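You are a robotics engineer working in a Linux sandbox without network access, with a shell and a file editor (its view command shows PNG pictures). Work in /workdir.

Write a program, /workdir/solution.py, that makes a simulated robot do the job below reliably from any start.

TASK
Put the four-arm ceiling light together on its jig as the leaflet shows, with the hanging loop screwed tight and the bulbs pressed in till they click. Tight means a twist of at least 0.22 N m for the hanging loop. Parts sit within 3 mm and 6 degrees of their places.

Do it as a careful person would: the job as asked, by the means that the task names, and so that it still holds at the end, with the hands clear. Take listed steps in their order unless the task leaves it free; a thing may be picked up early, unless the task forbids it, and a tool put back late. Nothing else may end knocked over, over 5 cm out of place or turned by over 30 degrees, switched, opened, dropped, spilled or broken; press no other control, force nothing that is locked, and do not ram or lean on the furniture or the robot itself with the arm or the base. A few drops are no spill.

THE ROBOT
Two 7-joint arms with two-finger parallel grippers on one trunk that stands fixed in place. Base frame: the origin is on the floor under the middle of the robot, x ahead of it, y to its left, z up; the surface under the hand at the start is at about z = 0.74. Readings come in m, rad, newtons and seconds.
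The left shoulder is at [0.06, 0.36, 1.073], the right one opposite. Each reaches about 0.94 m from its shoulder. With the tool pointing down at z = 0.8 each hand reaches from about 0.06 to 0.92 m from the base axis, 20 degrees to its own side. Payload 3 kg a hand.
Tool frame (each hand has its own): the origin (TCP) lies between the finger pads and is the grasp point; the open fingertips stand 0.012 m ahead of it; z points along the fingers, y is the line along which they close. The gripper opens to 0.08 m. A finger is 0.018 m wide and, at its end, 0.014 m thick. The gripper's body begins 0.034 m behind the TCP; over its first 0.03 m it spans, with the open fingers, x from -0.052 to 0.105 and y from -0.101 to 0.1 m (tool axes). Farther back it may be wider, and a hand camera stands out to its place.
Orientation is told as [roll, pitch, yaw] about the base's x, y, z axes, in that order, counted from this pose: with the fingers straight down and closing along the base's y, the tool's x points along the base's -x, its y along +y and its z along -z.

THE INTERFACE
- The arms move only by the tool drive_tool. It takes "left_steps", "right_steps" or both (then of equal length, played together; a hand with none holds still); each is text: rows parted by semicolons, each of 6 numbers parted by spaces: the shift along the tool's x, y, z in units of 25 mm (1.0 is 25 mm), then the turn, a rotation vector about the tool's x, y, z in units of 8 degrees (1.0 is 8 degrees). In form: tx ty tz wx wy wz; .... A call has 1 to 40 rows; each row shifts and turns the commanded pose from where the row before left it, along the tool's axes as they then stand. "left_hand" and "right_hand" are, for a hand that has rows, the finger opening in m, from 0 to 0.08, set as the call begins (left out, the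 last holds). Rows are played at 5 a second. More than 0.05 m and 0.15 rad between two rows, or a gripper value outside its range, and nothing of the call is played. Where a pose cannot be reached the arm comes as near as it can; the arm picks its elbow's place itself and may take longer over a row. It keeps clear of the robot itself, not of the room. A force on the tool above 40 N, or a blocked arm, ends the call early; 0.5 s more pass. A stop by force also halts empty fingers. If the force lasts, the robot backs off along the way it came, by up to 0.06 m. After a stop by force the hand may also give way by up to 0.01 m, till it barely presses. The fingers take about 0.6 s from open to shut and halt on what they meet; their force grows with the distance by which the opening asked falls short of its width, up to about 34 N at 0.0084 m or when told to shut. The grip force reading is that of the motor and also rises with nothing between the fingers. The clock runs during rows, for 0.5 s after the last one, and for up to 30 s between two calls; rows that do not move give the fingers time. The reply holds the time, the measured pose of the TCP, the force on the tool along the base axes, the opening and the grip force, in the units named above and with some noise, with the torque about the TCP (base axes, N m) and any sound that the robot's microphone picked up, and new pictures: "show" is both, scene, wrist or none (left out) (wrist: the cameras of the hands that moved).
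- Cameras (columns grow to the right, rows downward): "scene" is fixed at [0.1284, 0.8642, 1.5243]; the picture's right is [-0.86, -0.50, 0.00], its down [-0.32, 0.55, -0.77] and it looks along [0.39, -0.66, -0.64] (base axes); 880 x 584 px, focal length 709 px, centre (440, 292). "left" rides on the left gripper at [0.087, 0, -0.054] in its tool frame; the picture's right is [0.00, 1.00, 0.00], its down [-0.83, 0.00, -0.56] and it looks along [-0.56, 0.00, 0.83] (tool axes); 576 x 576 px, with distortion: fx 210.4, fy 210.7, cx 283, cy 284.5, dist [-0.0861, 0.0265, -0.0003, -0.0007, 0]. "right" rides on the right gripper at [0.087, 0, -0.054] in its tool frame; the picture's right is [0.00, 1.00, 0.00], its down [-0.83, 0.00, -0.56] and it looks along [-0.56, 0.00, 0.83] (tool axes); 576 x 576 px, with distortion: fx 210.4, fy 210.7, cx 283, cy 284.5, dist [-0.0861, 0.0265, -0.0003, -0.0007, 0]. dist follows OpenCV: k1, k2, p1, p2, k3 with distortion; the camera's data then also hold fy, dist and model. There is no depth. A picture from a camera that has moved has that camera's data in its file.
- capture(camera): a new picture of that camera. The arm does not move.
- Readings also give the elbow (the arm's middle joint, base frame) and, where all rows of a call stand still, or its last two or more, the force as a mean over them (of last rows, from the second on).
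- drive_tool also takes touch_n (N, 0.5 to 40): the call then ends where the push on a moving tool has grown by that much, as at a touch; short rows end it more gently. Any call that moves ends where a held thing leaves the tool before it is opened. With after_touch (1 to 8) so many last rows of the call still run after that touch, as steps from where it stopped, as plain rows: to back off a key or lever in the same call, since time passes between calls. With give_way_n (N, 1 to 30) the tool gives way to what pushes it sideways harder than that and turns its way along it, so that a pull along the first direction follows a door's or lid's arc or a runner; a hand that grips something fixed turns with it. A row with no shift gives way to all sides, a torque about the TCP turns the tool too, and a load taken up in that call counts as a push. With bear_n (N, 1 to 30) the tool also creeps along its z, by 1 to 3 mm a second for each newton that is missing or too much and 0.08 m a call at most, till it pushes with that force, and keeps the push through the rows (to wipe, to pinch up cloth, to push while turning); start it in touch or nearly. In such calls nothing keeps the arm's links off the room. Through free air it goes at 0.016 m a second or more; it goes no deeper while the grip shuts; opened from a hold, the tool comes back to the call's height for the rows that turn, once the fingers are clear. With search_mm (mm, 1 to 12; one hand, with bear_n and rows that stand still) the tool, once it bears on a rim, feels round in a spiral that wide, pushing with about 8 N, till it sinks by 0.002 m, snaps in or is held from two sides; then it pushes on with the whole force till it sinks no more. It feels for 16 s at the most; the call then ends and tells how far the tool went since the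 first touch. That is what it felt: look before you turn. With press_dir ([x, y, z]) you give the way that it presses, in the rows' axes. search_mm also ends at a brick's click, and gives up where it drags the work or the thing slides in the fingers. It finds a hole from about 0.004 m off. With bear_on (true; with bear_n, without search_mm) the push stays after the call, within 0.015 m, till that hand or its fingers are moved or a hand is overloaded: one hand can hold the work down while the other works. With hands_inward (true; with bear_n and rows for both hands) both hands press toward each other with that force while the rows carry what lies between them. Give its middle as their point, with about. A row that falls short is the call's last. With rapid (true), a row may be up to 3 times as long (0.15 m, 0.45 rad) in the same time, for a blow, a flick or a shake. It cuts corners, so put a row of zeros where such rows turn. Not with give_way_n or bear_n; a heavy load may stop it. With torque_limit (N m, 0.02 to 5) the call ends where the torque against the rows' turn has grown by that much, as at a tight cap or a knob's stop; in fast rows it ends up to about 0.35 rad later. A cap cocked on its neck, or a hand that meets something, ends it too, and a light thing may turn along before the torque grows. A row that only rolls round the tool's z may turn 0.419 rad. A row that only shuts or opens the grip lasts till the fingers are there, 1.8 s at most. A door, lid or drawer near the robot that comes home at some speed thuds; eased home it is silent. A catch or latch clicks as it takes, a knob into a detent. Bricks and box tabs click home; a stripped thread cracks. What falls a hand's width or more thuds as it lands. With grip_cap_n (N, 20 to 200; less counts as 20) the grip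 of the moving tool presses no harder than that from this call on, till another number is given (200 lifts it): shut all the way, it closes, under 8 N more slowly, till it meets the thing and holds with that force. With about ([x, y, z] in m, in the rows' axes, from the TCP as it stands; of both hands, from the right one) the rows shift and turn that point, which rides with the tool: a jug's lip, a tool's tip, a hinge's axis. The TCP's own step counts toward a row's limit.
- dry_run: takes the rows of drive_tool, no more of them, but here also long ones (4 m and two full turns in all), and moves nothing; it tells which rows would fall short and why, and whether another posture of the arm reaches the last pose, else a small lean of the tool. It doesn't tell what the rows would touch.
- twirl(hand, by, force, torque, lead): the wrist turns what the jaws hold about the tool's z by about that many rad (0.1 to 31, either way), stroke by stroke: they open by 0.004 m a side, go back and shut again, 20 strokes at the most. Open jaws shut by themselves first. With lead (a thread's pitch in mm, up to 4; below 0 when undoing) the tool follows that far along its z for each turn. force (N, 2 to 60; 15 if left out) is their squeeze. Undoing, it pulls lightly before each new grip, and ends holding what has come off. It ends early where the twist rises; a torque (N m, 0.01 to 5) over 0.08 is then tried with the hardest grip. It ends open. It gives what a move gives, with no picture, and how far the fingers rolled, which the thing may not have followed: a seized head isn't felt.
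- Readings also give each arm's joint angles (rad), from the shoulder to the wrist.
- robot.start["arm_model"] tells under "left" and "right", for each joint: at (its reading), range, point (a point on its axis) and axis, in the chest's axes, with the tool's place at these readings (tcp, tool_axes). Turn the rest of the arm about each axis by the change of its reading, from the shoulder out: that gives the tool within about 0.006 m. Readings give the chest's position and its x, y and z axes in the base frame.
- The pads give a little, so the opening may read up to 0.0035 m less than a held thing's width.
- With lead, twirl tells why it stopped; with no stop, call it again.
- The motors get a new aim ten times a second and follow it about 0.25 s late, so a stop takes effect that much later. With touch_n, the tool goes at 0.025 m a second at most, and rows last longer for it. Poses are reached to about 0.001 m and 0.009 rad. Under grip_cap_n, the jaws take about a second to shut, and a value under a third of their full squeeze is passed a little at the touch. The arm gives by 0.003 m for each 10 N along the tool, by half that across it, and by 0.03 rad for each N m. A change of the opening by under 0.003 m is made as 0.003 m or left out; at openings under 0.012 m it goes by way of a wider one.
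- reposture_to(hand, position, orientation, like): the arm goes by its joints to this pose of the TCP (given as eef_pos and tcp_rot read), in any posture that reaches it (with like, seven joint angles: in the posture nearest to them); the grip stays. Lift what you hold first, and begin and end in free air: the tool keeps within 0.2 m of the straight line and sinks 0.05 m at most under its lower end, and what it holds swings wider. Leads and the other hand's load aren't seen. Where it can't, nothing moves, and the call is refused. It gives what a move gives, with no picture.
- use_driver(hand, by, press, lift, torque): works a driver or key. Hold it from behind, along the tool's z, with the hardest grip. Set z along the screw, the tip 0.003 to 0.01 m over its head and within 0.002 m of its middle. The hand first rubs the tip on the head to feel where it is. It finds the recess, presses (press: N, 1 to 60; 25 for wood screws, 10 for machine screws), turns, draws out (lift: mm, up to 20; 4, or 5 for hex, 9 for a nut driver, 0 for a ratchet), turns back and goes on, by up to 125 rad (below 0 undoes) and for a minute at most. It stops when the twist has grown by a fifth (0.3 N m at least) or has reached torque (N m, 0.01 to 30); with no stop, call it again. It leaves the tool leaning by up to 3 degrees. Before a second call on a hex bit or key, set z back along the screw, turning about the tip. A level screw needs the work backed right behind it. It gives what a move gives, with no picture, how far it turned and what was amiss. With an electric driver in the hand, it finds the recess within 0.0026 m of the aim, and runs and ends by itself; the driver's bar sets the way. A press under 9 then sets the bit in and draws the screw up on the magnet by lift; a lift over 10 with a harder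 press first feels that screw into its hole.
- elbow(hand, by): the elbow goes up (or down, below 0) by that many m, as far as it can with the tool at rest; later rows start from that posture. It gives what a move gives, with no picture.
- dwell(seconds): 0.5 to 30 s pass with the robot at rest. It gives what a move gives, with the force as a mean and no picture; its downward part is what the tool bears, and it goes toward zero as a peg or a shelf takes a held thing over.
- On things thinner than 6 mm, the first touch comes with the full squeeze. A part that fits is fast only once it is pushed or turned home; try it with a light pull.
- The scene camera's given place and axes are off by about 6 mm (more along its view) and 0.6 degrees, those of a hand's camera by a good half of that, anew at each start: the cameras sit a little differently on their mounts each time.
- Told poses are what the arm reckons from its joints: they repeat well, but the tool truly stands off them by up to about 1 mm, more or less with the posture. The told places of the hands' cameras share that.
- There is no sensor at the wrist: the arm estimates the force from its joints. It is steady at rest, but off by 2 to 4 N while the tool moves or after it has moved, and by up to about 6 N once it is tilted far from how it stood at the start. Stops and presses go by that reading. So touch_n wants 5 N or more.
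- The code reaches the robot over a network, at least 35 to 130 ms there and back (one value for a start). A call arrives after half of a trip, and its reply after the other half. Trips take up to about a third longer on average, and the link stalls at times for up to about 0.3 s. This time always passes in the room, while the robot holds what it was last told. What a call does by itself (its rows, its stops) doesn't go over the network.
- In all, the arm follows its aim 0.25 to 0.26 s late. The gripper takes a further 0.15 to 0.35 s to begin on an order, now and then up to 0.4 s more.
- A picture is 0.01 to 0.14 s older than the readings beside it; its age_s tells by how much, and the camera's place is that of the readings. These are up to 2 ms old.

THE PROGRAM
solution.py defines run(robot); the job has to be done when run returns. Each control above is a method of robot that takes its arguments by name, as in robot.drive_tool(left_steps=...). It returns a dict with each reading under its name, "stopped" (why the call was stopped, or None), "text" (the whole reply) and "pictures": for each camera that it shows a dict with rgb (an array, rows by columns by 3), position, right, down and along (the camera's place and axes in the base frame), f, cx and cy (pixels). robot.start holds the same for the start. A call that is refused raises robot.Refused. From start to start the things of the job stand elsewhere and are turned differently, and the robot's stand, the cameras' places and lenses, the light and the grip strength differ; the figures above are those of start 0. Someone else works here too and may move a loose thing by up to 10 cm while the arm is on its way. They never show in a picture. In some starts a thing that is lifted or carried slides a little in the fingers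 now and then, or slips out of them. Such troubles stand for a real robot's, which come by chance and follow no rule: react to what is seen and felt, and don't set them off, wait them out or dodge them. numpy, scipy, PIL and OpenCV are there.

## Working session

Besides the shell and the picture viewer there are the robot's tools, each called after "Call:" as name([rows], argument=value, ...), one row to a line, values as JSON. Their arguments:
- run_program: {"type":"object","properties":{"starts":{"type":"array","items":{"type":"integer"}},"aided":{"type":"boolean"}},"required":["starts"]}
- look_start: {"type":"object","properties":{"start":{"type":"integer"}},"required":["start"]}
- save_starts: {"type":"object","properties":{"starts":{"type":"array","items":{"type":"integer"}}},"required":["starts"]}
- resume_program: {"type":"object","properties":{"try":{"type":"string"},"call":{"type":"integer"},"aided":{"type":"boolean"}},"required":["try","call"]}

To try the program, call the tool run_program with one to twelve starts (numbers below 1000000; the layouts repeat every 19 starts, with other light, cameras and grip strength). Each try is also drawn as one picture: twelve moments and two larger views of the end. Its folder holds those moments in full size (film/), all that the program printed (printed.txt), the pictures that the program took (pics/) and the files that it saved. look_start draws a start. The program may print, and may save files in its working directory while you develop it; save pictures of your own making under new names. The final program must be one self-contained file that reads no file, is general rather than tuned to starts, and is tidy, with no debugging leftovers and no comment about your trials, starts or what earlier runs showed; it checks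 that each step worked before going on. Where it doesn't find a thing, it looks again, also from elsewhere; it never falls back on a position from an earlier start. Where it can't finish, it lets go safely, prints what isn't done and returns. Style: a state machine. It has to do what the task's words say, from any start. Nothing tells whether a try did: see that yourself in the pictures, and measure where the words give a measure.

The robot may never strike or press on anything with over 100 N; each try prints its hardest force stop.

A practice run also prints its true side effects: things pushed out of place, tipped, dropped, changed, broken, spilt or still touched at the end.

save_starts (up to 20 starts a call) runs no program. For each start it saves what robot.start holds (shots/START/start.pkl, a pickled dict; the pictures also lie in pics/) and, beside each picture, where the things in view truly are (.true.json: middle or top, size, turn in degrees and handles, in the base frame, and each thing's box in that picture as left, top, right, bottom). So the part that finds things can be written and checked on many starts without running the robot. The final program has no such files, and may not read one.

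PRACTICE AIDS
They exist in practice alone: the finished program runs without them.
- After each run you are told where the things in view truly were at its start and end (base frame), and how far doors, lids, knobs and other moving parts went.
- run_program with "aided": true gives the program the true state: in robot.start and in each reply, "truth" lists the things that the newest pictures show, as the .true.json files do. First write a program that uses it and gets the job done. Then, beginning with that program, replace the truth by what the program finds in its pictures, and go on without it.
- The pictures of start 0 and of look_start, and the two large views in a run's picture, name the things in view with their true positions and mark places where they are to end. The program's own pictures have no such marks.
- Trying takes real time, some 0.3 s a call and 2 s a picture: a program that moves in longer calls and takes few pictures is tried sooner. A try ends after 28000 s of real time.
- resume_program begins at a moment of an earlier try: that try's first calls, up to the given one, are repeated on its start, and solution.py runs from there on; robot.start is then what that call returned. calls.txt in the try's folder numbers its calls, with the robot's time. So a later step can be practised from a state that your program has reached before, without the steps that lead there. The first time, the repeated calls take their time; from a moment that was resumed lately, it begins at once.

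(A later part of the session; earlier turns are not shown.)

```bash
cd /workdir; wc -l src/*.py; ls dev | head -100
```

```text
  103 src/a_head.py
  176 src/b_solids.py
   66 src/c_parts.py
  190 src/d_view.py
  114 src/e_fit.py
  197 src/f_find.py
  151 src/g_hand.py
  182 src/h_space.py
  221 src/i_plan.py
  142 src/j_bench.py
  441 src/z_run.py
 1983 total
a.png
b.png
both.sh
build.py
c.png
cal1.pkl
cal10.pkl
cal11.pkl
cal12.pkl
cal13.pkl
cal14.pkl
cal15.pkl
cal16.pkl
cal17.pkl
cal18.pkl
cal19.pkl
cal2.pkl
cal3.pkl
cal4.pkl
cal5.pkl
cal6.pkl
cal7.pkl
cal8.pkl
cal9.pkl
cam.py
clutter1.pkl
clutter10.pkl
clutter11.pkl
clutter12.pkl
clutter13.pkl
clutter14.pkl
clutter15.pkl
clutter16.pkl
clutter17.pkl
clutter18.pkl
clutter19.pkl
clutter2.pkl
clutter3.pkl
clutter4.pkl
clutter5.pkl
clutter6.pkl
clutter7.pkl
clutter8.pkl
clutter9.pkl
col.pkl
dims.py
env.py
found1.pkl
found10.pkl
found11.pkl
found12.pkl
found13.pkl
found14.pkl
found15.pkl
found16.pkl
found17.pkl
found18.pkl
found19.pkl
found2.pkl
found3.pkl
found4.pkl
found5.pkl
found6.pkl
found7.pkl
found8.pkl
found9.pkl
lib0.py
m0.png
m1.png
m2.png
m3.png
m4.png
mont.py
o1
o2
t1.py
t10.py
t11.py
t12.py
t13.py
t14.py
t15.py
t16.py
t17.py
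t18.py
t19.py
t2.py
t20.py
t21.py
t22.py
t23.py
t24.py
t25.py
t26.py
t27.py
t28.py
t29.py
t3.py
t30.py
t31.py
```

```bash
cd /workdir; cat src/a_head.py src/b_solids.py src/c_parts.py
```

```text
"""Puts the four-arm ceiling light together on its jig.

Order of the leaflet: arms, column, hanging loop, dishes, candle tubes, bulbs.

The hand cameras are calibrated on the grain of the bench.  Parts are found by
their colour and then measured by fitting their outlines to the pictures, on
the bench and again in the fingers.  Every grasp and move is checked against
what was seen.  A state machine at the end of this file runs the job.

Lengths are in metres, except in the drawings of the parts (millimetres).
A pose is a 4 x 4 matrix in the base frame.
"""
import collections
import enum
import functools
import math

import cv2
import numpy as np
from scipy import ndimage
from scipy.optimize import least_squares
from scipy.spatial import cKDTree
from scipy.spatial.transform import Rotation

MM = 0.001
DEG = math.pi / 180
BENCH = 0.74
X, Y, Z = np.eye(3)
SIDES = ("left", "right")


# ---------------------------------------------------------------- geometry

def unit(v):
    return v / np.maximum(np.linalg.norm(v, axis=-1, keepdims=True), 1e-12)


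def turn(vector):
    """Rotation matrix of a rotation vector."""
    return cv2.Rodrigues(np.asarray(vector, float))[0]


def turn_vector(rotation):
    return Rotation.from_matrix(rotation).as_rotvec()


def pose(position=(0, 0, 0), rotation=np.eye(3)):
    matrix = np.eye(4)
    matrix[:3, :3] = rotation
    matrix[:3, 3] = position
    return matrix


def inverse(matrix):
    back = matrix[:3, :3].T
    return pose(-back @ matrix[:3, 3], back)


def apply(matrix, points):
    return points @ matrix[:3, :3].T + matrix[:3, 3]


def shifted(matrix, by):
    return pose(matrix[:3, 3] + by, matrix[:3, :3])


def turned_about(matrix, vector, pivot):
    rotation = turn(vector)
    return pose(pivot + rotation @ (matrix[:3, 3] - pivot), rotation @ matrix[:3, :3])


def angle_between(a, b):
    return math.atan2(np.linalg.norm(np.cross(a, b)), np.dot(a, b))


def turn_onto(a, b):
    """The shortest rotation vector that takes direction a to direction b."""
    return unit(np.cross(a, b)) * angle_between(a, b)


def wrap(angle):
    return (angle + math.pi) % (2 * math.pi) - math.pi


def heading(v):
    return math.atan2(v[1], v[0])


def level(angle):
    return np.array([math.cos(angle), math.sin(angle), 0.0])


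def tool_rotation(yaw=0.0, pitch=0.0, roll=0.0):
    return turn(Z * yaw) @ turn(Y * pitch) @ turn(X * roll) @ np.diag([-1.0, 1.0, -1.0])


def yaw_of(tool):
    return heading(tool[:3, 1]) - math.pi / 2


def apart(a, b):
    """The distance between two points, seen from above."""
    return np.linalg.norm(a[:2] - b[:2])


# ------------------------------------------------------------------ solids

class Lathe:
    """A solid turned about z.  Its section is a list of (radius, height),
    counter-clockwise; a third entry marks a corner that shows as a line."""

    CELL = 0.2 * MM

    def __init__(self, colour, *section):
        self.colour = colour
        self.section = np.array([p[:2] for p in section]) * MM
        self.lines = self.section[[len(p) > 2 for p in section]]
        self.corner = np.array([0.0, self.section[:, 1].min() - 10 * MM])
        self.size = np.ceil((self.section.max(0) + 10 * MM - self.corner) / self.CELL).astype(int)
        grid = np.stack(np.meshgrid(*map(np.arange, self.size), indexing="ij"), -1)
        grid = (grid + 0.5) * self.CELL + self.corner
        near = np.full(self.size, np.inf)
        inside = np.zeros(self.size, bool)
        for a, b in self.segments():
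            along = np.clip((grid - a) @ (b - a) / np.dot(b - a, b - a), 0, 1)
            near = np.minimum(near, np.linalg.norm(grid - a - along[..., None] * (b - a), axis=-1))
            if a[1] != b[1]:
                crossing = a[0] + (grid[..., 1] - a[1]) * (b[0] - a[0]) / (b[1] - a[1])
                inside ^= ((a[1] > grid[..., 1]) != (b[1] > grid[..., 1])) & (grid[..., 0] < crossing)
        self.table = np.where(inside, -near, near)

    def segments(self):
        pairs = zip(self.section, np.roll(self.section, -1, 0))
        return [(a, b) for a, b in pairs if a[0] > 0 or b[0] > 0]

    def distance(self, p):
        r = np.hypot(p[..., 0], p[..., 1]) / self.CELL
        z = (p[..., 2] - self.corner[1]) / self.CELL
        i, j = np.minimum(r, self.size[0] - 1), np.clip(z, 0, self.size[1] - 1)
        return self.table[i.astype(int), j.astype(int)] + np.hypot(r - i, z - j) * self.CELL

    def surface(self, step):
        rings = [circle(*p, step)[0] for a, b in self.segments() for p in spaced(a, b, step)]
        return np.vstack(rings)

    def edges(self, eye, step):
        found = [circle(r, z, step) for r, z in self.lines]
        reach, bearing = max(math.hypot(eye[0], eye[1]), 1e-6), heading(eye)
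        for a, b in self.segments():
            out, up = unit(np.array([b[1] - a[1], a[0] - b[0]]))
            cosine = (a[0] - up * (eye[2] - a[1]) / out) / reach if out > 0.2 else 2
            if abs(cosine) < 1:
                for side in (-1, 1):
                    radial = level(bearing + side * math.acos(cosine))
                    found.append(line(a[0] * radial + a[1] * Z, b[0] * radial + b[1] * Z, step))
        return found


class Block:
    """A box between two corners, turned about z by yaw."""

    def __init__(self, colour, low, high, yaw=0.0):
        self.colour = colour
        self.rotation = turn(Z * yaw)
        self.middle = (np.array(low) + high) / 2 * MM
        self.half = (np.array(high) - low) / 2 * MM

    def distance(self, p):
        q = np.abs(p @ self.rotation - self.middle) - self.half
        return np.linalg.norm(np.maximum(q, 0), axis=-1) + np.minimum(q.max(-1), 0)

    def surface(self, step):
        ticks = [np.linspace(-1, 1, math.ceil(2 * h / step) + 1) for h in self.half]
        grid = np.stack(np.meshgrid(*ticks), -1).reshape(-1, 3)
        return (grid[np.abs(grid).max(1) == 1] * self.half + self.middle) @ self.rotation.T

    def edges(self, eye, step):
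        found = []
        for axis in range(3):
            for signs in ((1, 1), (1, -1), (-1, 1), (-1, -1)):
                ends = [np.insert(signs, axis, s) * self.half + self.middle for s in (-1, 1)]
                found.append(line(*(np.array(ends) @ self.rotation.T), step))
        return found


class Ring:
    """A round wire ring that stands in the x-z plane."""

    def __init__(self, colour, height, radius, wire):
        self.colour = colour
        self.middle, self.radius, self.wire = Z * height * MM, radius * MM, wire * MM

    def distance(self, p):
        q = p - self.middle
        return np.hypot(np.hypot(q[..., 0], q[..., 2]) - self.radius, q[..., 1]) - self.wire

    def spokes(self, step):
        return circle(self.radius, 0, step)[0][:, [0, 2, 1]] / self.radius

    def surface(self, step):
        out = self.spokes(step)
        return np.vstack([self.middle + out * (self.radius + self.wire * math.cos(a))
                          + Y * self.wire * math.sin(a) for a in np.arange(6) * math.pi / 3])

    def edges(self, eye, step):
        out = self.spokes(step)
        core = self.middle + out * self.radius
        radial, axial = ((eye - core) * out).sum(1), eye[1]
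        spread = np.arccos(np.clip(self.wire / np.hypot(radial, axial), -1, 1))
        found = []
        for side in (-1, 1):
            angle = (np.arctan2(axial, radial) + side * spread)[:, None]
            normal = out * np.cos(angle) + Y * np.sin(angle)
            points = core + normal * self.wire
            found.append((points, unit(np.cross(normal, eye - points))))
        return found


def spaced(a, b, step):
    count = max(1, round(np.linalg.norm(b - a) / step))
    return a + ((np.arange(count) + 0.5) / count)[:, None] * (b - a)


def line(a, b, step):
    points = spaced(a, b, step)
    return points, np.tile(unit(b - a), (len(points), 1))


def circle(radius, height, step):
    count = max(8, round(2 * math.pi * radius / step))
    a = np.arange(count) * 2 * math.pi / count
    return (np.c_[radius * np.cos(a), radius * np.sin(a), np.full(count, height)],
            np.c_[-np.sin(a), np.cos(a), np.zeros(count)])


class Shape:
    """A union of solids, less the cuts."""

    def __init__(self, *solids, cuts=()):
        self.solids, self.cuts = solids, cuts
        patches = [solid.surface(3 * MM) for solid in solids]
        colours = np.concatenate([[s.colour] * len(p) for s, p in zip(solids, patches)])
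        points = np.vstack(patches)
        outer = np.abs(self.distance(points)) < 0.3 * MM
        self.points, self.colours = points[outer], colours[outer]
        self.middle = (self.points.min(0) + self.points.max(0)) / 2
        self.radius = np.linalg.norm(self.points - self.middle, axis=1).max() + MM

    def distance(self, p):
        near = np.min([solid.distance(p) for solid in self.solids], 0)
        for cut in self.cuts:
            near = np.maximum(near, -cut.distance(p))
        return near

    def hides(self, points, eye, margin=-0.25 * MM):
        """Which of the points this shape hides from the eye (all in its own frame)."""
        ray = unit(eye - points)
        closest = ((self.middle - points) * ray).sum(1)
        miss = np.linalg.norm(points + closest[:, None] * ray - self.middle, axis=1)
        half = np.sqrt(np.maximum((self.radius + margin) ** 2 - miss ** 2, 0))
        gone = np.maximum(closest - half, 0.5 * MM)
        end = np.minimum(closest + half, np.linalg.norm(eye - points, axis=1))
        hidden = np.zeros(len(points), bool)
        going = np.flatnonzero(gone < end)
        while len(going):
            clear = self.distance(points[going] + gone[going, None] * ray[going]) - margin
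            hidden[going] = clear < 0
            gone[going] += np.maximum(clear, 1.2 * MM)
            going = going[(clear >= 0) & (gone[going] < end[going])]
        return hidden

    def outline(self, eye, step):
        """Points and directions of the lines that an eye sees of the shape."""
        found = [e for solid in (*self.solids, *self.cuts) for e in solid.edges(eye, step)]
        points, tangents = (np.vstack(column) for column in zip(*found))
        outer = np.abs(self.distance(points)) < 0.2 * MM
        points, tangents = points[outer], tangents[outer]
        seen = ~self.hides(points, eye)
        return points[seen], tangents[seen]


# --------------------------------------------------- drawings of the parts

LINE = "line"
BRASS, BLACK, PALE, WOOD = range(4)
QUARTERS = [k * math.pi / 2 for k in range(4)]

JIG = Shape(
    Lathe(BRASS, (0, 25), (38, 25), (38, 58.8, LINE), (3.9, 58.8), (3.9, 155.2, LINE), (0, 155.2)),
    Lathe(WOOD, (0, 0), (46, 0), (46, 25, LINE), (0, 25)),
    *[Block(WOOD, (101, -14, -1), (129, 14, 35), a) for a in QUARTERS],
    *[Block(WOOD, (0, -14, -1), (105, 14, 9), a) for a in QUARTERS],
    cuts=[Block(BRASS, (13.9, -5.1, 48), (38, 5.1, 58.8), a) for a in QUARTERS]
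    + [Block(BRASS, (14.2, -4.8, 48.3), (40, 4.8, 60), a) for a in QUARTERS])

RACK = Shape(Block(WOOD, (-45, -45, -1), (45, 45, 15)),
             *[Block(BLACK, (23.5, 23.5, 10), (32.5, 32.5, 15.1), a) for a in QUARTERS])

SLEEVE = Shape(Lathe(WOOD, (19, 0), (28, 0), (28, 144), (25, 150), (20, 150, LINE), (19, 149)),
               Lathe(BLACK, (0, 0), (19.5, 0), (19.5, 149), (0, 149)))

ARM = Shape(
    Block(BRASS, (-100.5, -4.5, 13.2), (0, 4.5, 24.2)),
    Block(BRASS, (-100.5, -4.5, 0), (-88.6, 4.5, 14)),
    Lathe(BRASS, (0, 0), (10.7, 0, LINE), (6, 6), (8.8, 10), (8.8, 23), (12.9, 26), (12.9, 29, LINE), (0, 29)),
    Lathe(BLACK, (0, 28), (8.45, 28), (8.45, 73.8), (7.3, 75), (6.1, 75, LINE), (5.4, 73.5), (5.4, 63), (0, 63)))

COLUMN = Shape(
    Lathe(BRASS, (4.4, 0), (38, 0), (38, 3, LINE), (14, 11), (8.5, 16), (11.5, 20), (15.8, 32), (16.8, 42),
          (12.5, 56), (8.2, 70), (12, 79), (12, 85, LINE), (4.4, 85, LINE)))

LOOP = Shape(
    Lathe(BRASS, (0, 12), (4.3, 12), (4.3, 0, LINE), (10.45, 0, LINE), (10.45, 13, LINE), (6.5, 18.8), (0, 18.8)),
    Ring(BRASS, 31.7, 13.5, 2.6))

DISH = Shape(
    Lathe(PALE, (9.15, 0, LINE), (18, 0), (28.7, 6), (28.7, 14.3, LINE), (26, 14.3, LINE), (25.5, 8), (17, 4),
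          (9.15, 4, LINE)))

TUBE = Shape(Lathe(PALE, (9.4, 0, LINE), (11.75, 0, LINE), (11.75, 41.2, LINE), (9.4, 41.2, LINE)))

BULB = Shape(
    Lathe(PALE, (0, 0), (4.7, 0, LINE), (4.7, 13.5), (0, 13.5)),
    Lathe(PALE, (0, 12.5), (5.4, 12.5), (10.3, 17.5), (12.4, 24), (12.3, 31), (9.7, 43), (5.7, 52), (1.7, 58),
          (0, 58.5)))

SOCKET_RADIUS = 115 * MM    # from the rod to a socket of the finished light
POST_TOP = 35 * MM          # heights on the jig, over the bench
HUB_TOP = 59 * MM
ROD_TIP = 155 * MM
COLUMN_TOP = 85 * MM        # over its own foot
CUP_TOP = 29 * MM           # heights on an arm, over its foot
DISH_FLOOR = 33 * MM
BULB_FOOT = 64.5 * MM
SOCKET_TOP = 75 * MM


FINGER = np.array([(12, 9, 0, 14.3), (-6, 9, 0, 14.5), (-7, 9, 7, 15), (-22, 10.3, 14, 26), (-35, 10.5, 13, 26.5)]) * MM


def finger_sections(opening):
    """Corners of the cross-sections of both fingers, tip first, in the tool frame."""
    return np.array([[[(front * half, side * (opening / 2 + y), z)
                       for front, y in ((1, inner), (1, outer), (-1, outer), (-1, inner))]
                      for z, half, inner, outer in FINGER] for side in (-1, 1)])
```

```bash
cd /workdir; cat src/d_view.py src/e_fit.py
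```

```text
# ---------------------------------------------------------------- pictures

def sigmoid(x):
    return 0.5 + 0.5 * np.tanh(0.5 * x)


def blur(image, sigma):
    return cv2.GaussianBlur(image, (0, 0), sigma)


def sample(image, uv, how=cv2.INTER_LINEAR):
    """The image at any array of (column, row) positions."""
    flat = uv.reshape(-1, 2)
    padded = np.zeros((len(flat) // 1024 + 1, 1024, 2), np.float32)
    padded.reshape(-1, 2)[:len(flat)] = flat
    values = cv2.remap(image, padded, None, how, borderMode=cv2.BORDER_CONSTANT)
    return values.reshape(-1, *image.shape[2:])[:len(flat)].reshape(*uv.shape[:-1], *image.shape[2:])


class View:
    """One picture of a hand camera, with the pose of the tool at that time."""

    def __init__(self, picture, tool, opening, mount):
        self.rgb = np.asarray(picture["rgb"], np.uint8)
        left, _, right = np.linalg.svd(np.array([picture[k] for k in ("right", "down", "along")]).T)
        self.told = pose(picture["position"], left @ right)
        self.focal = np.array([picture["f"], picture.get("fy", picture["f"])])
        self.centre = np.array([picture["cx"], picture["cy"]])
        self.lens = np.array(picture.get("dist", np.zeros(5)), float)
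        self.tool, self.opening = tool, opening
        self.remount(mount)

    def remount(self, mount):
        """Corrects the camera's told place by the calibration of its mount."""
        self.frame = self.told @ mount
        self.eye = self.frame[:3, 3]
        self.clear = self.past_the_hand()

    def project(self, points):
        q = (points - self.eye.astype(points.dtype)) @ self.frame[:3, :3].astype(points.dtype)
        depth = np.maximum(q[..., 2], 1e-3)
        x, y = q[..., 0] / depth, q[..., 1] / depth
        k1, k2, p1, p2, k3 = self.lens.tolist()
        r2 = np.minimum(x * x + y * y, 6)
        gain = 1 + r2 * (k1 + r2 * (k2 + r2 * k3))
        u = x * gain + 2 * p1 * x * y + p2 * (r2 + 2 * x * x)
        v = y * gain + 2 * p2 * x * y + p1 * (r2 + 2 * y * y)
        return np.stack([u * float(self.focal[0]) + float(self.centre[0]),
                         v * float(self.focal[1]) + float(self.centre[1])], -1)

    def rays(self, uv):
        camera = np.array([[self.focal[0], 0, self.centre[0]], [0, self.focal[1], self.centre[1]], [0, 0, 1]])
        flat = cv2.undistortPointsIter(uv.reshape(-1, 1, 2).astype(float), camera, self.lens, None, None,
                                       (cv2.TERM_CRITERIA_COUNT, 25, 0))[:, 0]
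        return unit(np.c_[flat, np.ones(len(flat))] @ self.frame[:3, :3].T).reshape(*uv.shape[:-1], 3)

    def past_the_hand(self):
        """Mask of the pixels that the hand itself leaves free."""
        height, width = self.rgb.shape[:2]
        edge = self.project(apply(self.tool, np.array([[0.029, y, -0.032] for y in np.linspace(-0.1, 0.1, 21)])))
        hand = np.zeros((height, width), np.uint8)
        cv2.fillPoly(hand, [np.int32(np.vstack([edge, [[2 * width, 2 * height], [-width, 2 * height]]]))], 1)
        hand[:2], hand[:, :2], hand[:, -2:] = 1, 1, 1
        for finger in self.project(apply(self.tool, finger_sections(self.opening))):
            for corners in np.concatenate([finger[:-1], finger[1:]], 1):
                cv2.fillConvexPoly(hand, cv2.convexHull(np.int32(np.round(corners))), 1)
        return 1 - cv2.dilate(hand, np.ones((3, 3)))

    def shows(self, uv):
        return sample(self.clear, uv, cv2.INTER_NEAREST) > 0

    def beside(self, things, margin=2.5 * MM):
        """Mask of the pixels that neither the hand nor one of the things covers."""
        free = self.clear.copy()
        for thing in things:
            points = apply(thing.place, thing.shape.points)
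            uv = np.rint(self.project(points)).astype(int)
            uv = uv[((uv >= 0) & (uv < free.shape[::-1])).all(1)]
            if len(uv):
                size = min(15, math.ceil(margin * self.focal[0] / np.linalg.norm(points - self.eye, axis=1).mean()))
                dots = np.zeros_like(free)
                dots[uv[:, 1], uv[:, 0]] = 1
                free &= 1 - cv2.dilate(dots, np.ones((2 * size + 1,) * 2))
        return free

    def against_bench(self):
        """Brightness, redness and yellowness of each pixel against the bare bench round it."""
        logs = np.log(blur(self.rgb.astype(np.float32), 0.7) + 6)
        red, green, blue = cv2.split(logs)
        tones = cv2.merge([(red + green) / 2, red - green, green - blue])
        small = np.ascontiguousarray(tones[2::4, 2::4])
        rows, columns = np.mgrid[2:tones.shape[0]:4, 2:tones.shape[1]:4]
        ray = self.rays(np.stack([columns, rows], -1))
        spot = self.eye + ray * ((BENCH - self.eye[2]) / np.minimum(ray[..., 2], -1e-3))[..., None]
        over = (self.clear[2::4, 2::4] > 0) & (np.abs(spot[..., 0] - 0.62) < 0.34) & (np.abs(spot[..., 1]) < 0.7)
        wooden = over & (small[..., 1] + small[..., 2] > 0.3)
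        known = small[wooden] if wooden.sum() > 50 else small.reshape(-1, 3)
        usual = np.median(known[known[:, 0] >= np.percentile(known[:, 0], 30)], 0)
        bench = np.broadcast_to(usual, small.shape)
        for _ in range(3):
            off = (small - bench) / np.float32([0.45, 0.05, 0.08])
            weight = np.exp(-0.5 * (off * off).sum(-1, keepdims=True)) * self.clear[2::4, 2::4, None]
            bench = (blur(small * weight, 7) + 0.02 * usual) / (blur(weight, 7)[..., None] + 0.02)
        return tones - cv2.resize(bench, tones.shape[1::-1])

    def colours(self):
        """How surely (0 to 255) each pixel is brass, black, pale, or of any colour but that of wood."""
        bright, red, yellow = cv2.split(self.against_bench())
        brass = sigmoid((yellow - 0.8 * red - 0.1) / 0.02)
        black = sigmoid((-bright - 0.62) / 0.08)
        grey = sigmoid((-yellow - red - 0.09) / 0.02)
        foreign = np.maximum.reduce([grey, sigmoid((red - 0.3) / 0.02), brass * sigmoid((bright + 0.9) / 0.08)])
        return np.uint8(cv2.merge([brass, black, grey * (1 - brass) * (1 - black), foreign]) * 255)


def calibrate(views):
    """Where a hand camera truly sits on its mount, or None if the pictures do not tell.

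    Specks of the bench must fall on the same spot in all views."""
    told = np.array([view.told for view in views])

    def mount_of(x):
        return pose(x[:3], turn(x[3:]))

    def on_bench(x, which, rays):
        frames = (told @ mount_of(x))[which]
        down = np.einsum("nij,nj->ni", frames[:, :3, :3], rays)
        return frames[:, :2, 3] + down[:, :2] * ((BENCH - frames[:, 2, 3]) / down[:, 2])[:, None]

    def misfit(x):
        gaps = on_bench(x, first, rays) - on_bench(x, second, partners)
        return np.r_[gaps.ravel(), 0.03 * x] / MM

    x = np.zeros(6)
    for cell, reach in ((1.5 * MM, 18), (1.0 * MM, 4)):
        first, second, rays, partners = matched_specks(views, cell, reach)
        if len(first) < 40:
            return None
        for scale in (4, 1.2, 0.4):
            x = least_squares(misfit, x, loss="cauchy", f_scale=scale, x_scale=MM).x
        for view in views:
            view.remount(mount_of(x))
    return mount_of(x) if np.median(np.abs(misfit(x))) < 0.8 else None


def matched_specks(views, cell, reach, half=8):
    """Pairs of views, with their rays (camera axes) to the same speck of the bench."""
    grid = np.stack(np.meshgrid(np.arange(0.25, 1.0, cell), np.arange(-0.7, 0.7, cell), [BENCH], indexing="ij"), -1)
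    grid = grid[:, :, 0].astype(np.float32)
    maps = []
    for view in views:
        uv = view.project(grid)
        tones = sample(view.against_bench(), uv, cv2.INTER_CUBIC)
        soft = blur(tones, 2 * MM / cell)
        steep = np.hypot(grid[..., 0] - view.eye[0], grid[..., 1] - view.eye[1]) < 1.35 * (view.eye[2] - BENCH)
        bare = steep & view.shows(uv) & view.shows(uv + [0, 15])
        bare &= (soft[..., 0] > -0.6) & (np.abs(soft[..., 1]) < 0.06) & (np.abs(soft[..., 2]) < 0.14)
        grain = blur(tones[..., 0], 1.2 * MM / cell) - blur(tones[..., 0], 4 * MM / cell)
        maps.append((grain, cv2.erode(bare.astype(np.uint8), np.ones((2 * half + 5,) * 2))))
    pairs, span = [], half + reach
    for i, (grain, bare) in enumerate(maps):
        inner = np.pad(bare[span:-span, span:-span], span)
        specks = cv2.goodFeaturesToTrack(grain, 60, 0.02, 12, mask=inner, blockSize=7)
        for c, r in ([] if specks is None else specks[:, 0].astype(int)):
            patch = grain[r - half:r + half + 1, c - half:c + half + 1]
            for j, (other, other_bare) in enumerate(maps):
                if j == i or not other_bare[r, c]:
                    continue
                area = other[r - span:r + span + 1, c - span:c + span + 1]
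                peak = sharp_peak(cv2.matchTemplate(area, patch, cv2.TM_CCOEFF_NORMED))
                if peak is not None:
                    spots = grid[r, c], grid[r, c] + np.r_[(peak - reach) * cell, 0]
                    pairs.append((i, j, *[apply(inverse(views[k].frame), p) for k, p in zip((i, j), spots)]))
    return [np.array(column) for column in zip(*pairs)] if pairs else [[]] * 4


def sharp_peak(score):
    """Row and column, to a fraction, of a match that is good and sharp in both directions."""
    r, c = np.unravel_index(score.argmax(), score.shape)
    if score[r, c] < 0.75 or min(r, c) == 0 or max(r, c) == len(score) - 1:
        return None
    s = score[r - 1:r + 2, c - 1:c + 2].astype(float)
    cross = (s[2, 2] + s[0, 0] - s[2, 0] - s[0, 2]) / 4
    bend = -np.array([[s[2, 1] + s[0, 1] - 2 * s[1, 1], cross], [cross, s[1, 2] + s[1, 0] - 2 * s[1, 1]]])
    if np.linalg.eigvalsh(bend)[0] < 0.02:
        return None
    return np.linalg.solve(bend, [(s[2, 1] - s[0, 1]) / 2, (s[1, 2] - s[1, 0]) / 2]) + [r, c]


# ------------------------------------------------- measuring by the outline

def shifts(*vectors):
    """Ways in which a pose may be off: one row (shift, turn about the origin) for each."""
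    return [np.r_[v, 0, 0, 0] for v in vectors]


def turns(pivot, *vectors):
    return [np.r_[np.cross(pivot, v), v] for v in vectors]


def moved(matrix, twist):
    pivot = matrix[:3, 3]
    return shifted(turned_about(matrix, twist[3:], pivot), twist[:3] + np.cross(twist[3:], pivot))


class Outline:
    """The lines of a shape in some views, and the edges that the pictures have near them.

    For a carried shape the pose is told in the tool frame."""

    STEP = 0.25     # pixels between the samples across a line

    def __init__(self, shape, place, views, others=(), carried=False):
        self.sights = []
        for view in views:
            carrier = view.tool if carried else np.eye(4)
            frame = carrier @ place
            away = np.linalg.norm(apply(frame, shape.middle) - view.eye)
            points, tangents = shape.outline(apply(inverse(frame), view.eye), np.clip(away / 110, MM, 3 * MM))
            points, tangents = apply(frame, points), tangents @ frame[:3, :3].T
            seen = view.shows(view.project(points))
            for other, other_place in others:
                back = inverse(other_place)
                seen[seen] = ~other.hides(apply(back, points[seen]), apply(back, view.eye), 0.3 * MM)
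            if seen.any():
                points, uv = points[seen], view.project(points[seen])
                along = unit(view.project(points + tangents[seen] * 1e-4) - uv)
                across = along[:, ::-1] * [1, -1]
                gain = np.stack([((view.project(points + axis * 1e-5) - uv) * across).sum(1) / 1e-5
                                 for axis in carrier[:3, :3].T], 1)
                lever = np.c_[gain, np.cross(apply(inverse(carrier), points), gain)]
                self.sights.append((view, uv, along, across, lever))
        self.levers = np.vstack([np.zeros((0, 6))] + [sight[-1] for sight in self.sights])

    def edges(self, reach):
        """For each sample, the strength (0 to 1) of the edges at each offset, and their exact offsets."""
        ticks = np.arange(-round(reach / self.STEP) - 3, round(reach / self.STEP) + 4) * self.STEP
        strengths, offsets = [], []
        for view, uv, along, across, _ in self.sights:
            spots = uv[:, None] + ticks[:, None] * across[:, None]
            before, middle, after = (sample(view.rgb, spots + k * along[:, None], cv2.INTER_CUBIC).astype(np.float32)
                                     for k in (-0.9, 0, 0.9))
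            colour = (before + middle + after) / 3
            rise = np.linalg.norm(colour[:, 4:] - colour[:, :-4], axis=-1)
            slant = np.linalg.norm(after - before, axis=-1)[:, 3:-3] / 1.8
            faint = 4 + 0.07 * colour.mean(-1)[:, 3:-3]
            low, top, high = rise[:, :-2], rise[:, 1:-1], rise[:, 2:]
            peak = (top >= low) & (top > high) & view.shows(spots[:, 3:-3])
            strengths.append(peak * top ** 2 / (top ** 2 + faint ** 2 + 2 * slant ** 2))
            offsets.append(ticks[3:-3] + self.STEP * peak * 0.5 * (low - high) / np.minimum(low + high - 2 * top, -1e-6))
        return np.vstack(strengths), np.vstack(offsets)

    def best_match(self, ways):
        """The amounts of the given ways of moving that bring most lines onto edges."""
        slopes = self.levers @ ways.T
        reach = float(np.clip(2.2 * np.percentile(np.linalg.norm(slopes, axis=1), 90), 2, 24))
        strength, _ = self.edges(reach)
        rows, middle = np.arange(len(slopes)), strength.shape[1] // 2
        chance = np.random.default_rng(0)
        tries, scatter = np.zeros((1, len(ways))), 1.1
        for width in (max(reach / 6, 1.0), max(reach / 12, 0.8), 0.7, 0.6):
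            wide = cv2.GaussianBlur(strength.astype(np.float32), (0, 1), width / self.STEP) * width / self.STEP * 2.5
            wide = np.pad(np.minimum(wide, 1), ((0, 0), (1, 1)))
            tries = np.repeat(tries, 600 // len(tries), 0)
            tries = tries + scatter * chance.standard_normal(tries.shape)
            columns = np.clip(np.rint(tries @ slopes.T / self.STEP) + middle + 1, 0, wide.shape[1] - 1).astype(int)
            scores = wide[rows, columns].mean(1) - 0.006 * (tries ** 2).sum(1)
            tries, scatter = tries[np.argsort(-scores)[:12]], scatter * 0.35
        return tries[0]

    def nearest_edges(self, reach):
        strength, offset = self.edges(reach)
        chosen = np.arange(len(offset)), (strength * np.exp(-0.5 * (offset / (0.6 * reach)) ** 2)).argmax(1)
        return strength[chosen], offset[chosen]

    def support(self):
        """The share of the lines that lie on an edge."""
        if len(self.levers) < 12:
            return 0.0
        strength, offset = self.nearest_edges(1.5)
        return float(np.mean(strength * np.exp(-0.5 * (offset / 0.7) ** 2)))


def measure(shape, place, views, ways, others=(), carried=False):
    """Fits a pose to the pictures.  Returns it with the share of the outline that agrees."""
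    ways, gone = np.array(ways), np.zeros(len(ways))
    for reach in (None, 2.5, 1.5, 1.5):
        outline = Outline(shape, place, views, others, carried)
        if len(outline.levers) < 12:
            return place, 0.0
        if reach is None:
            step = outline.best_match(ways)
        else:
            slopes, step = outline.levers @ ways.T, np.zeros(len(ways))
            strength, offset = outline.nearest_edges(reach)
            for _ in range(6):
                weight = strength / (1 + ((offset - slopes @ step) / (0.3 * reach)) ** 2)
                step = np.linalg.solve(slopes.T @ (slopes * weight[:, None]) + 1.5 * np.eye(len(ways)),
                                       slopes.T @ (weight * offset) - 1.5 * gone)
        place, gone = moved(place, step @ ways), gone + step
    return place, Outline(shape, place, views, others, carried).support()
```

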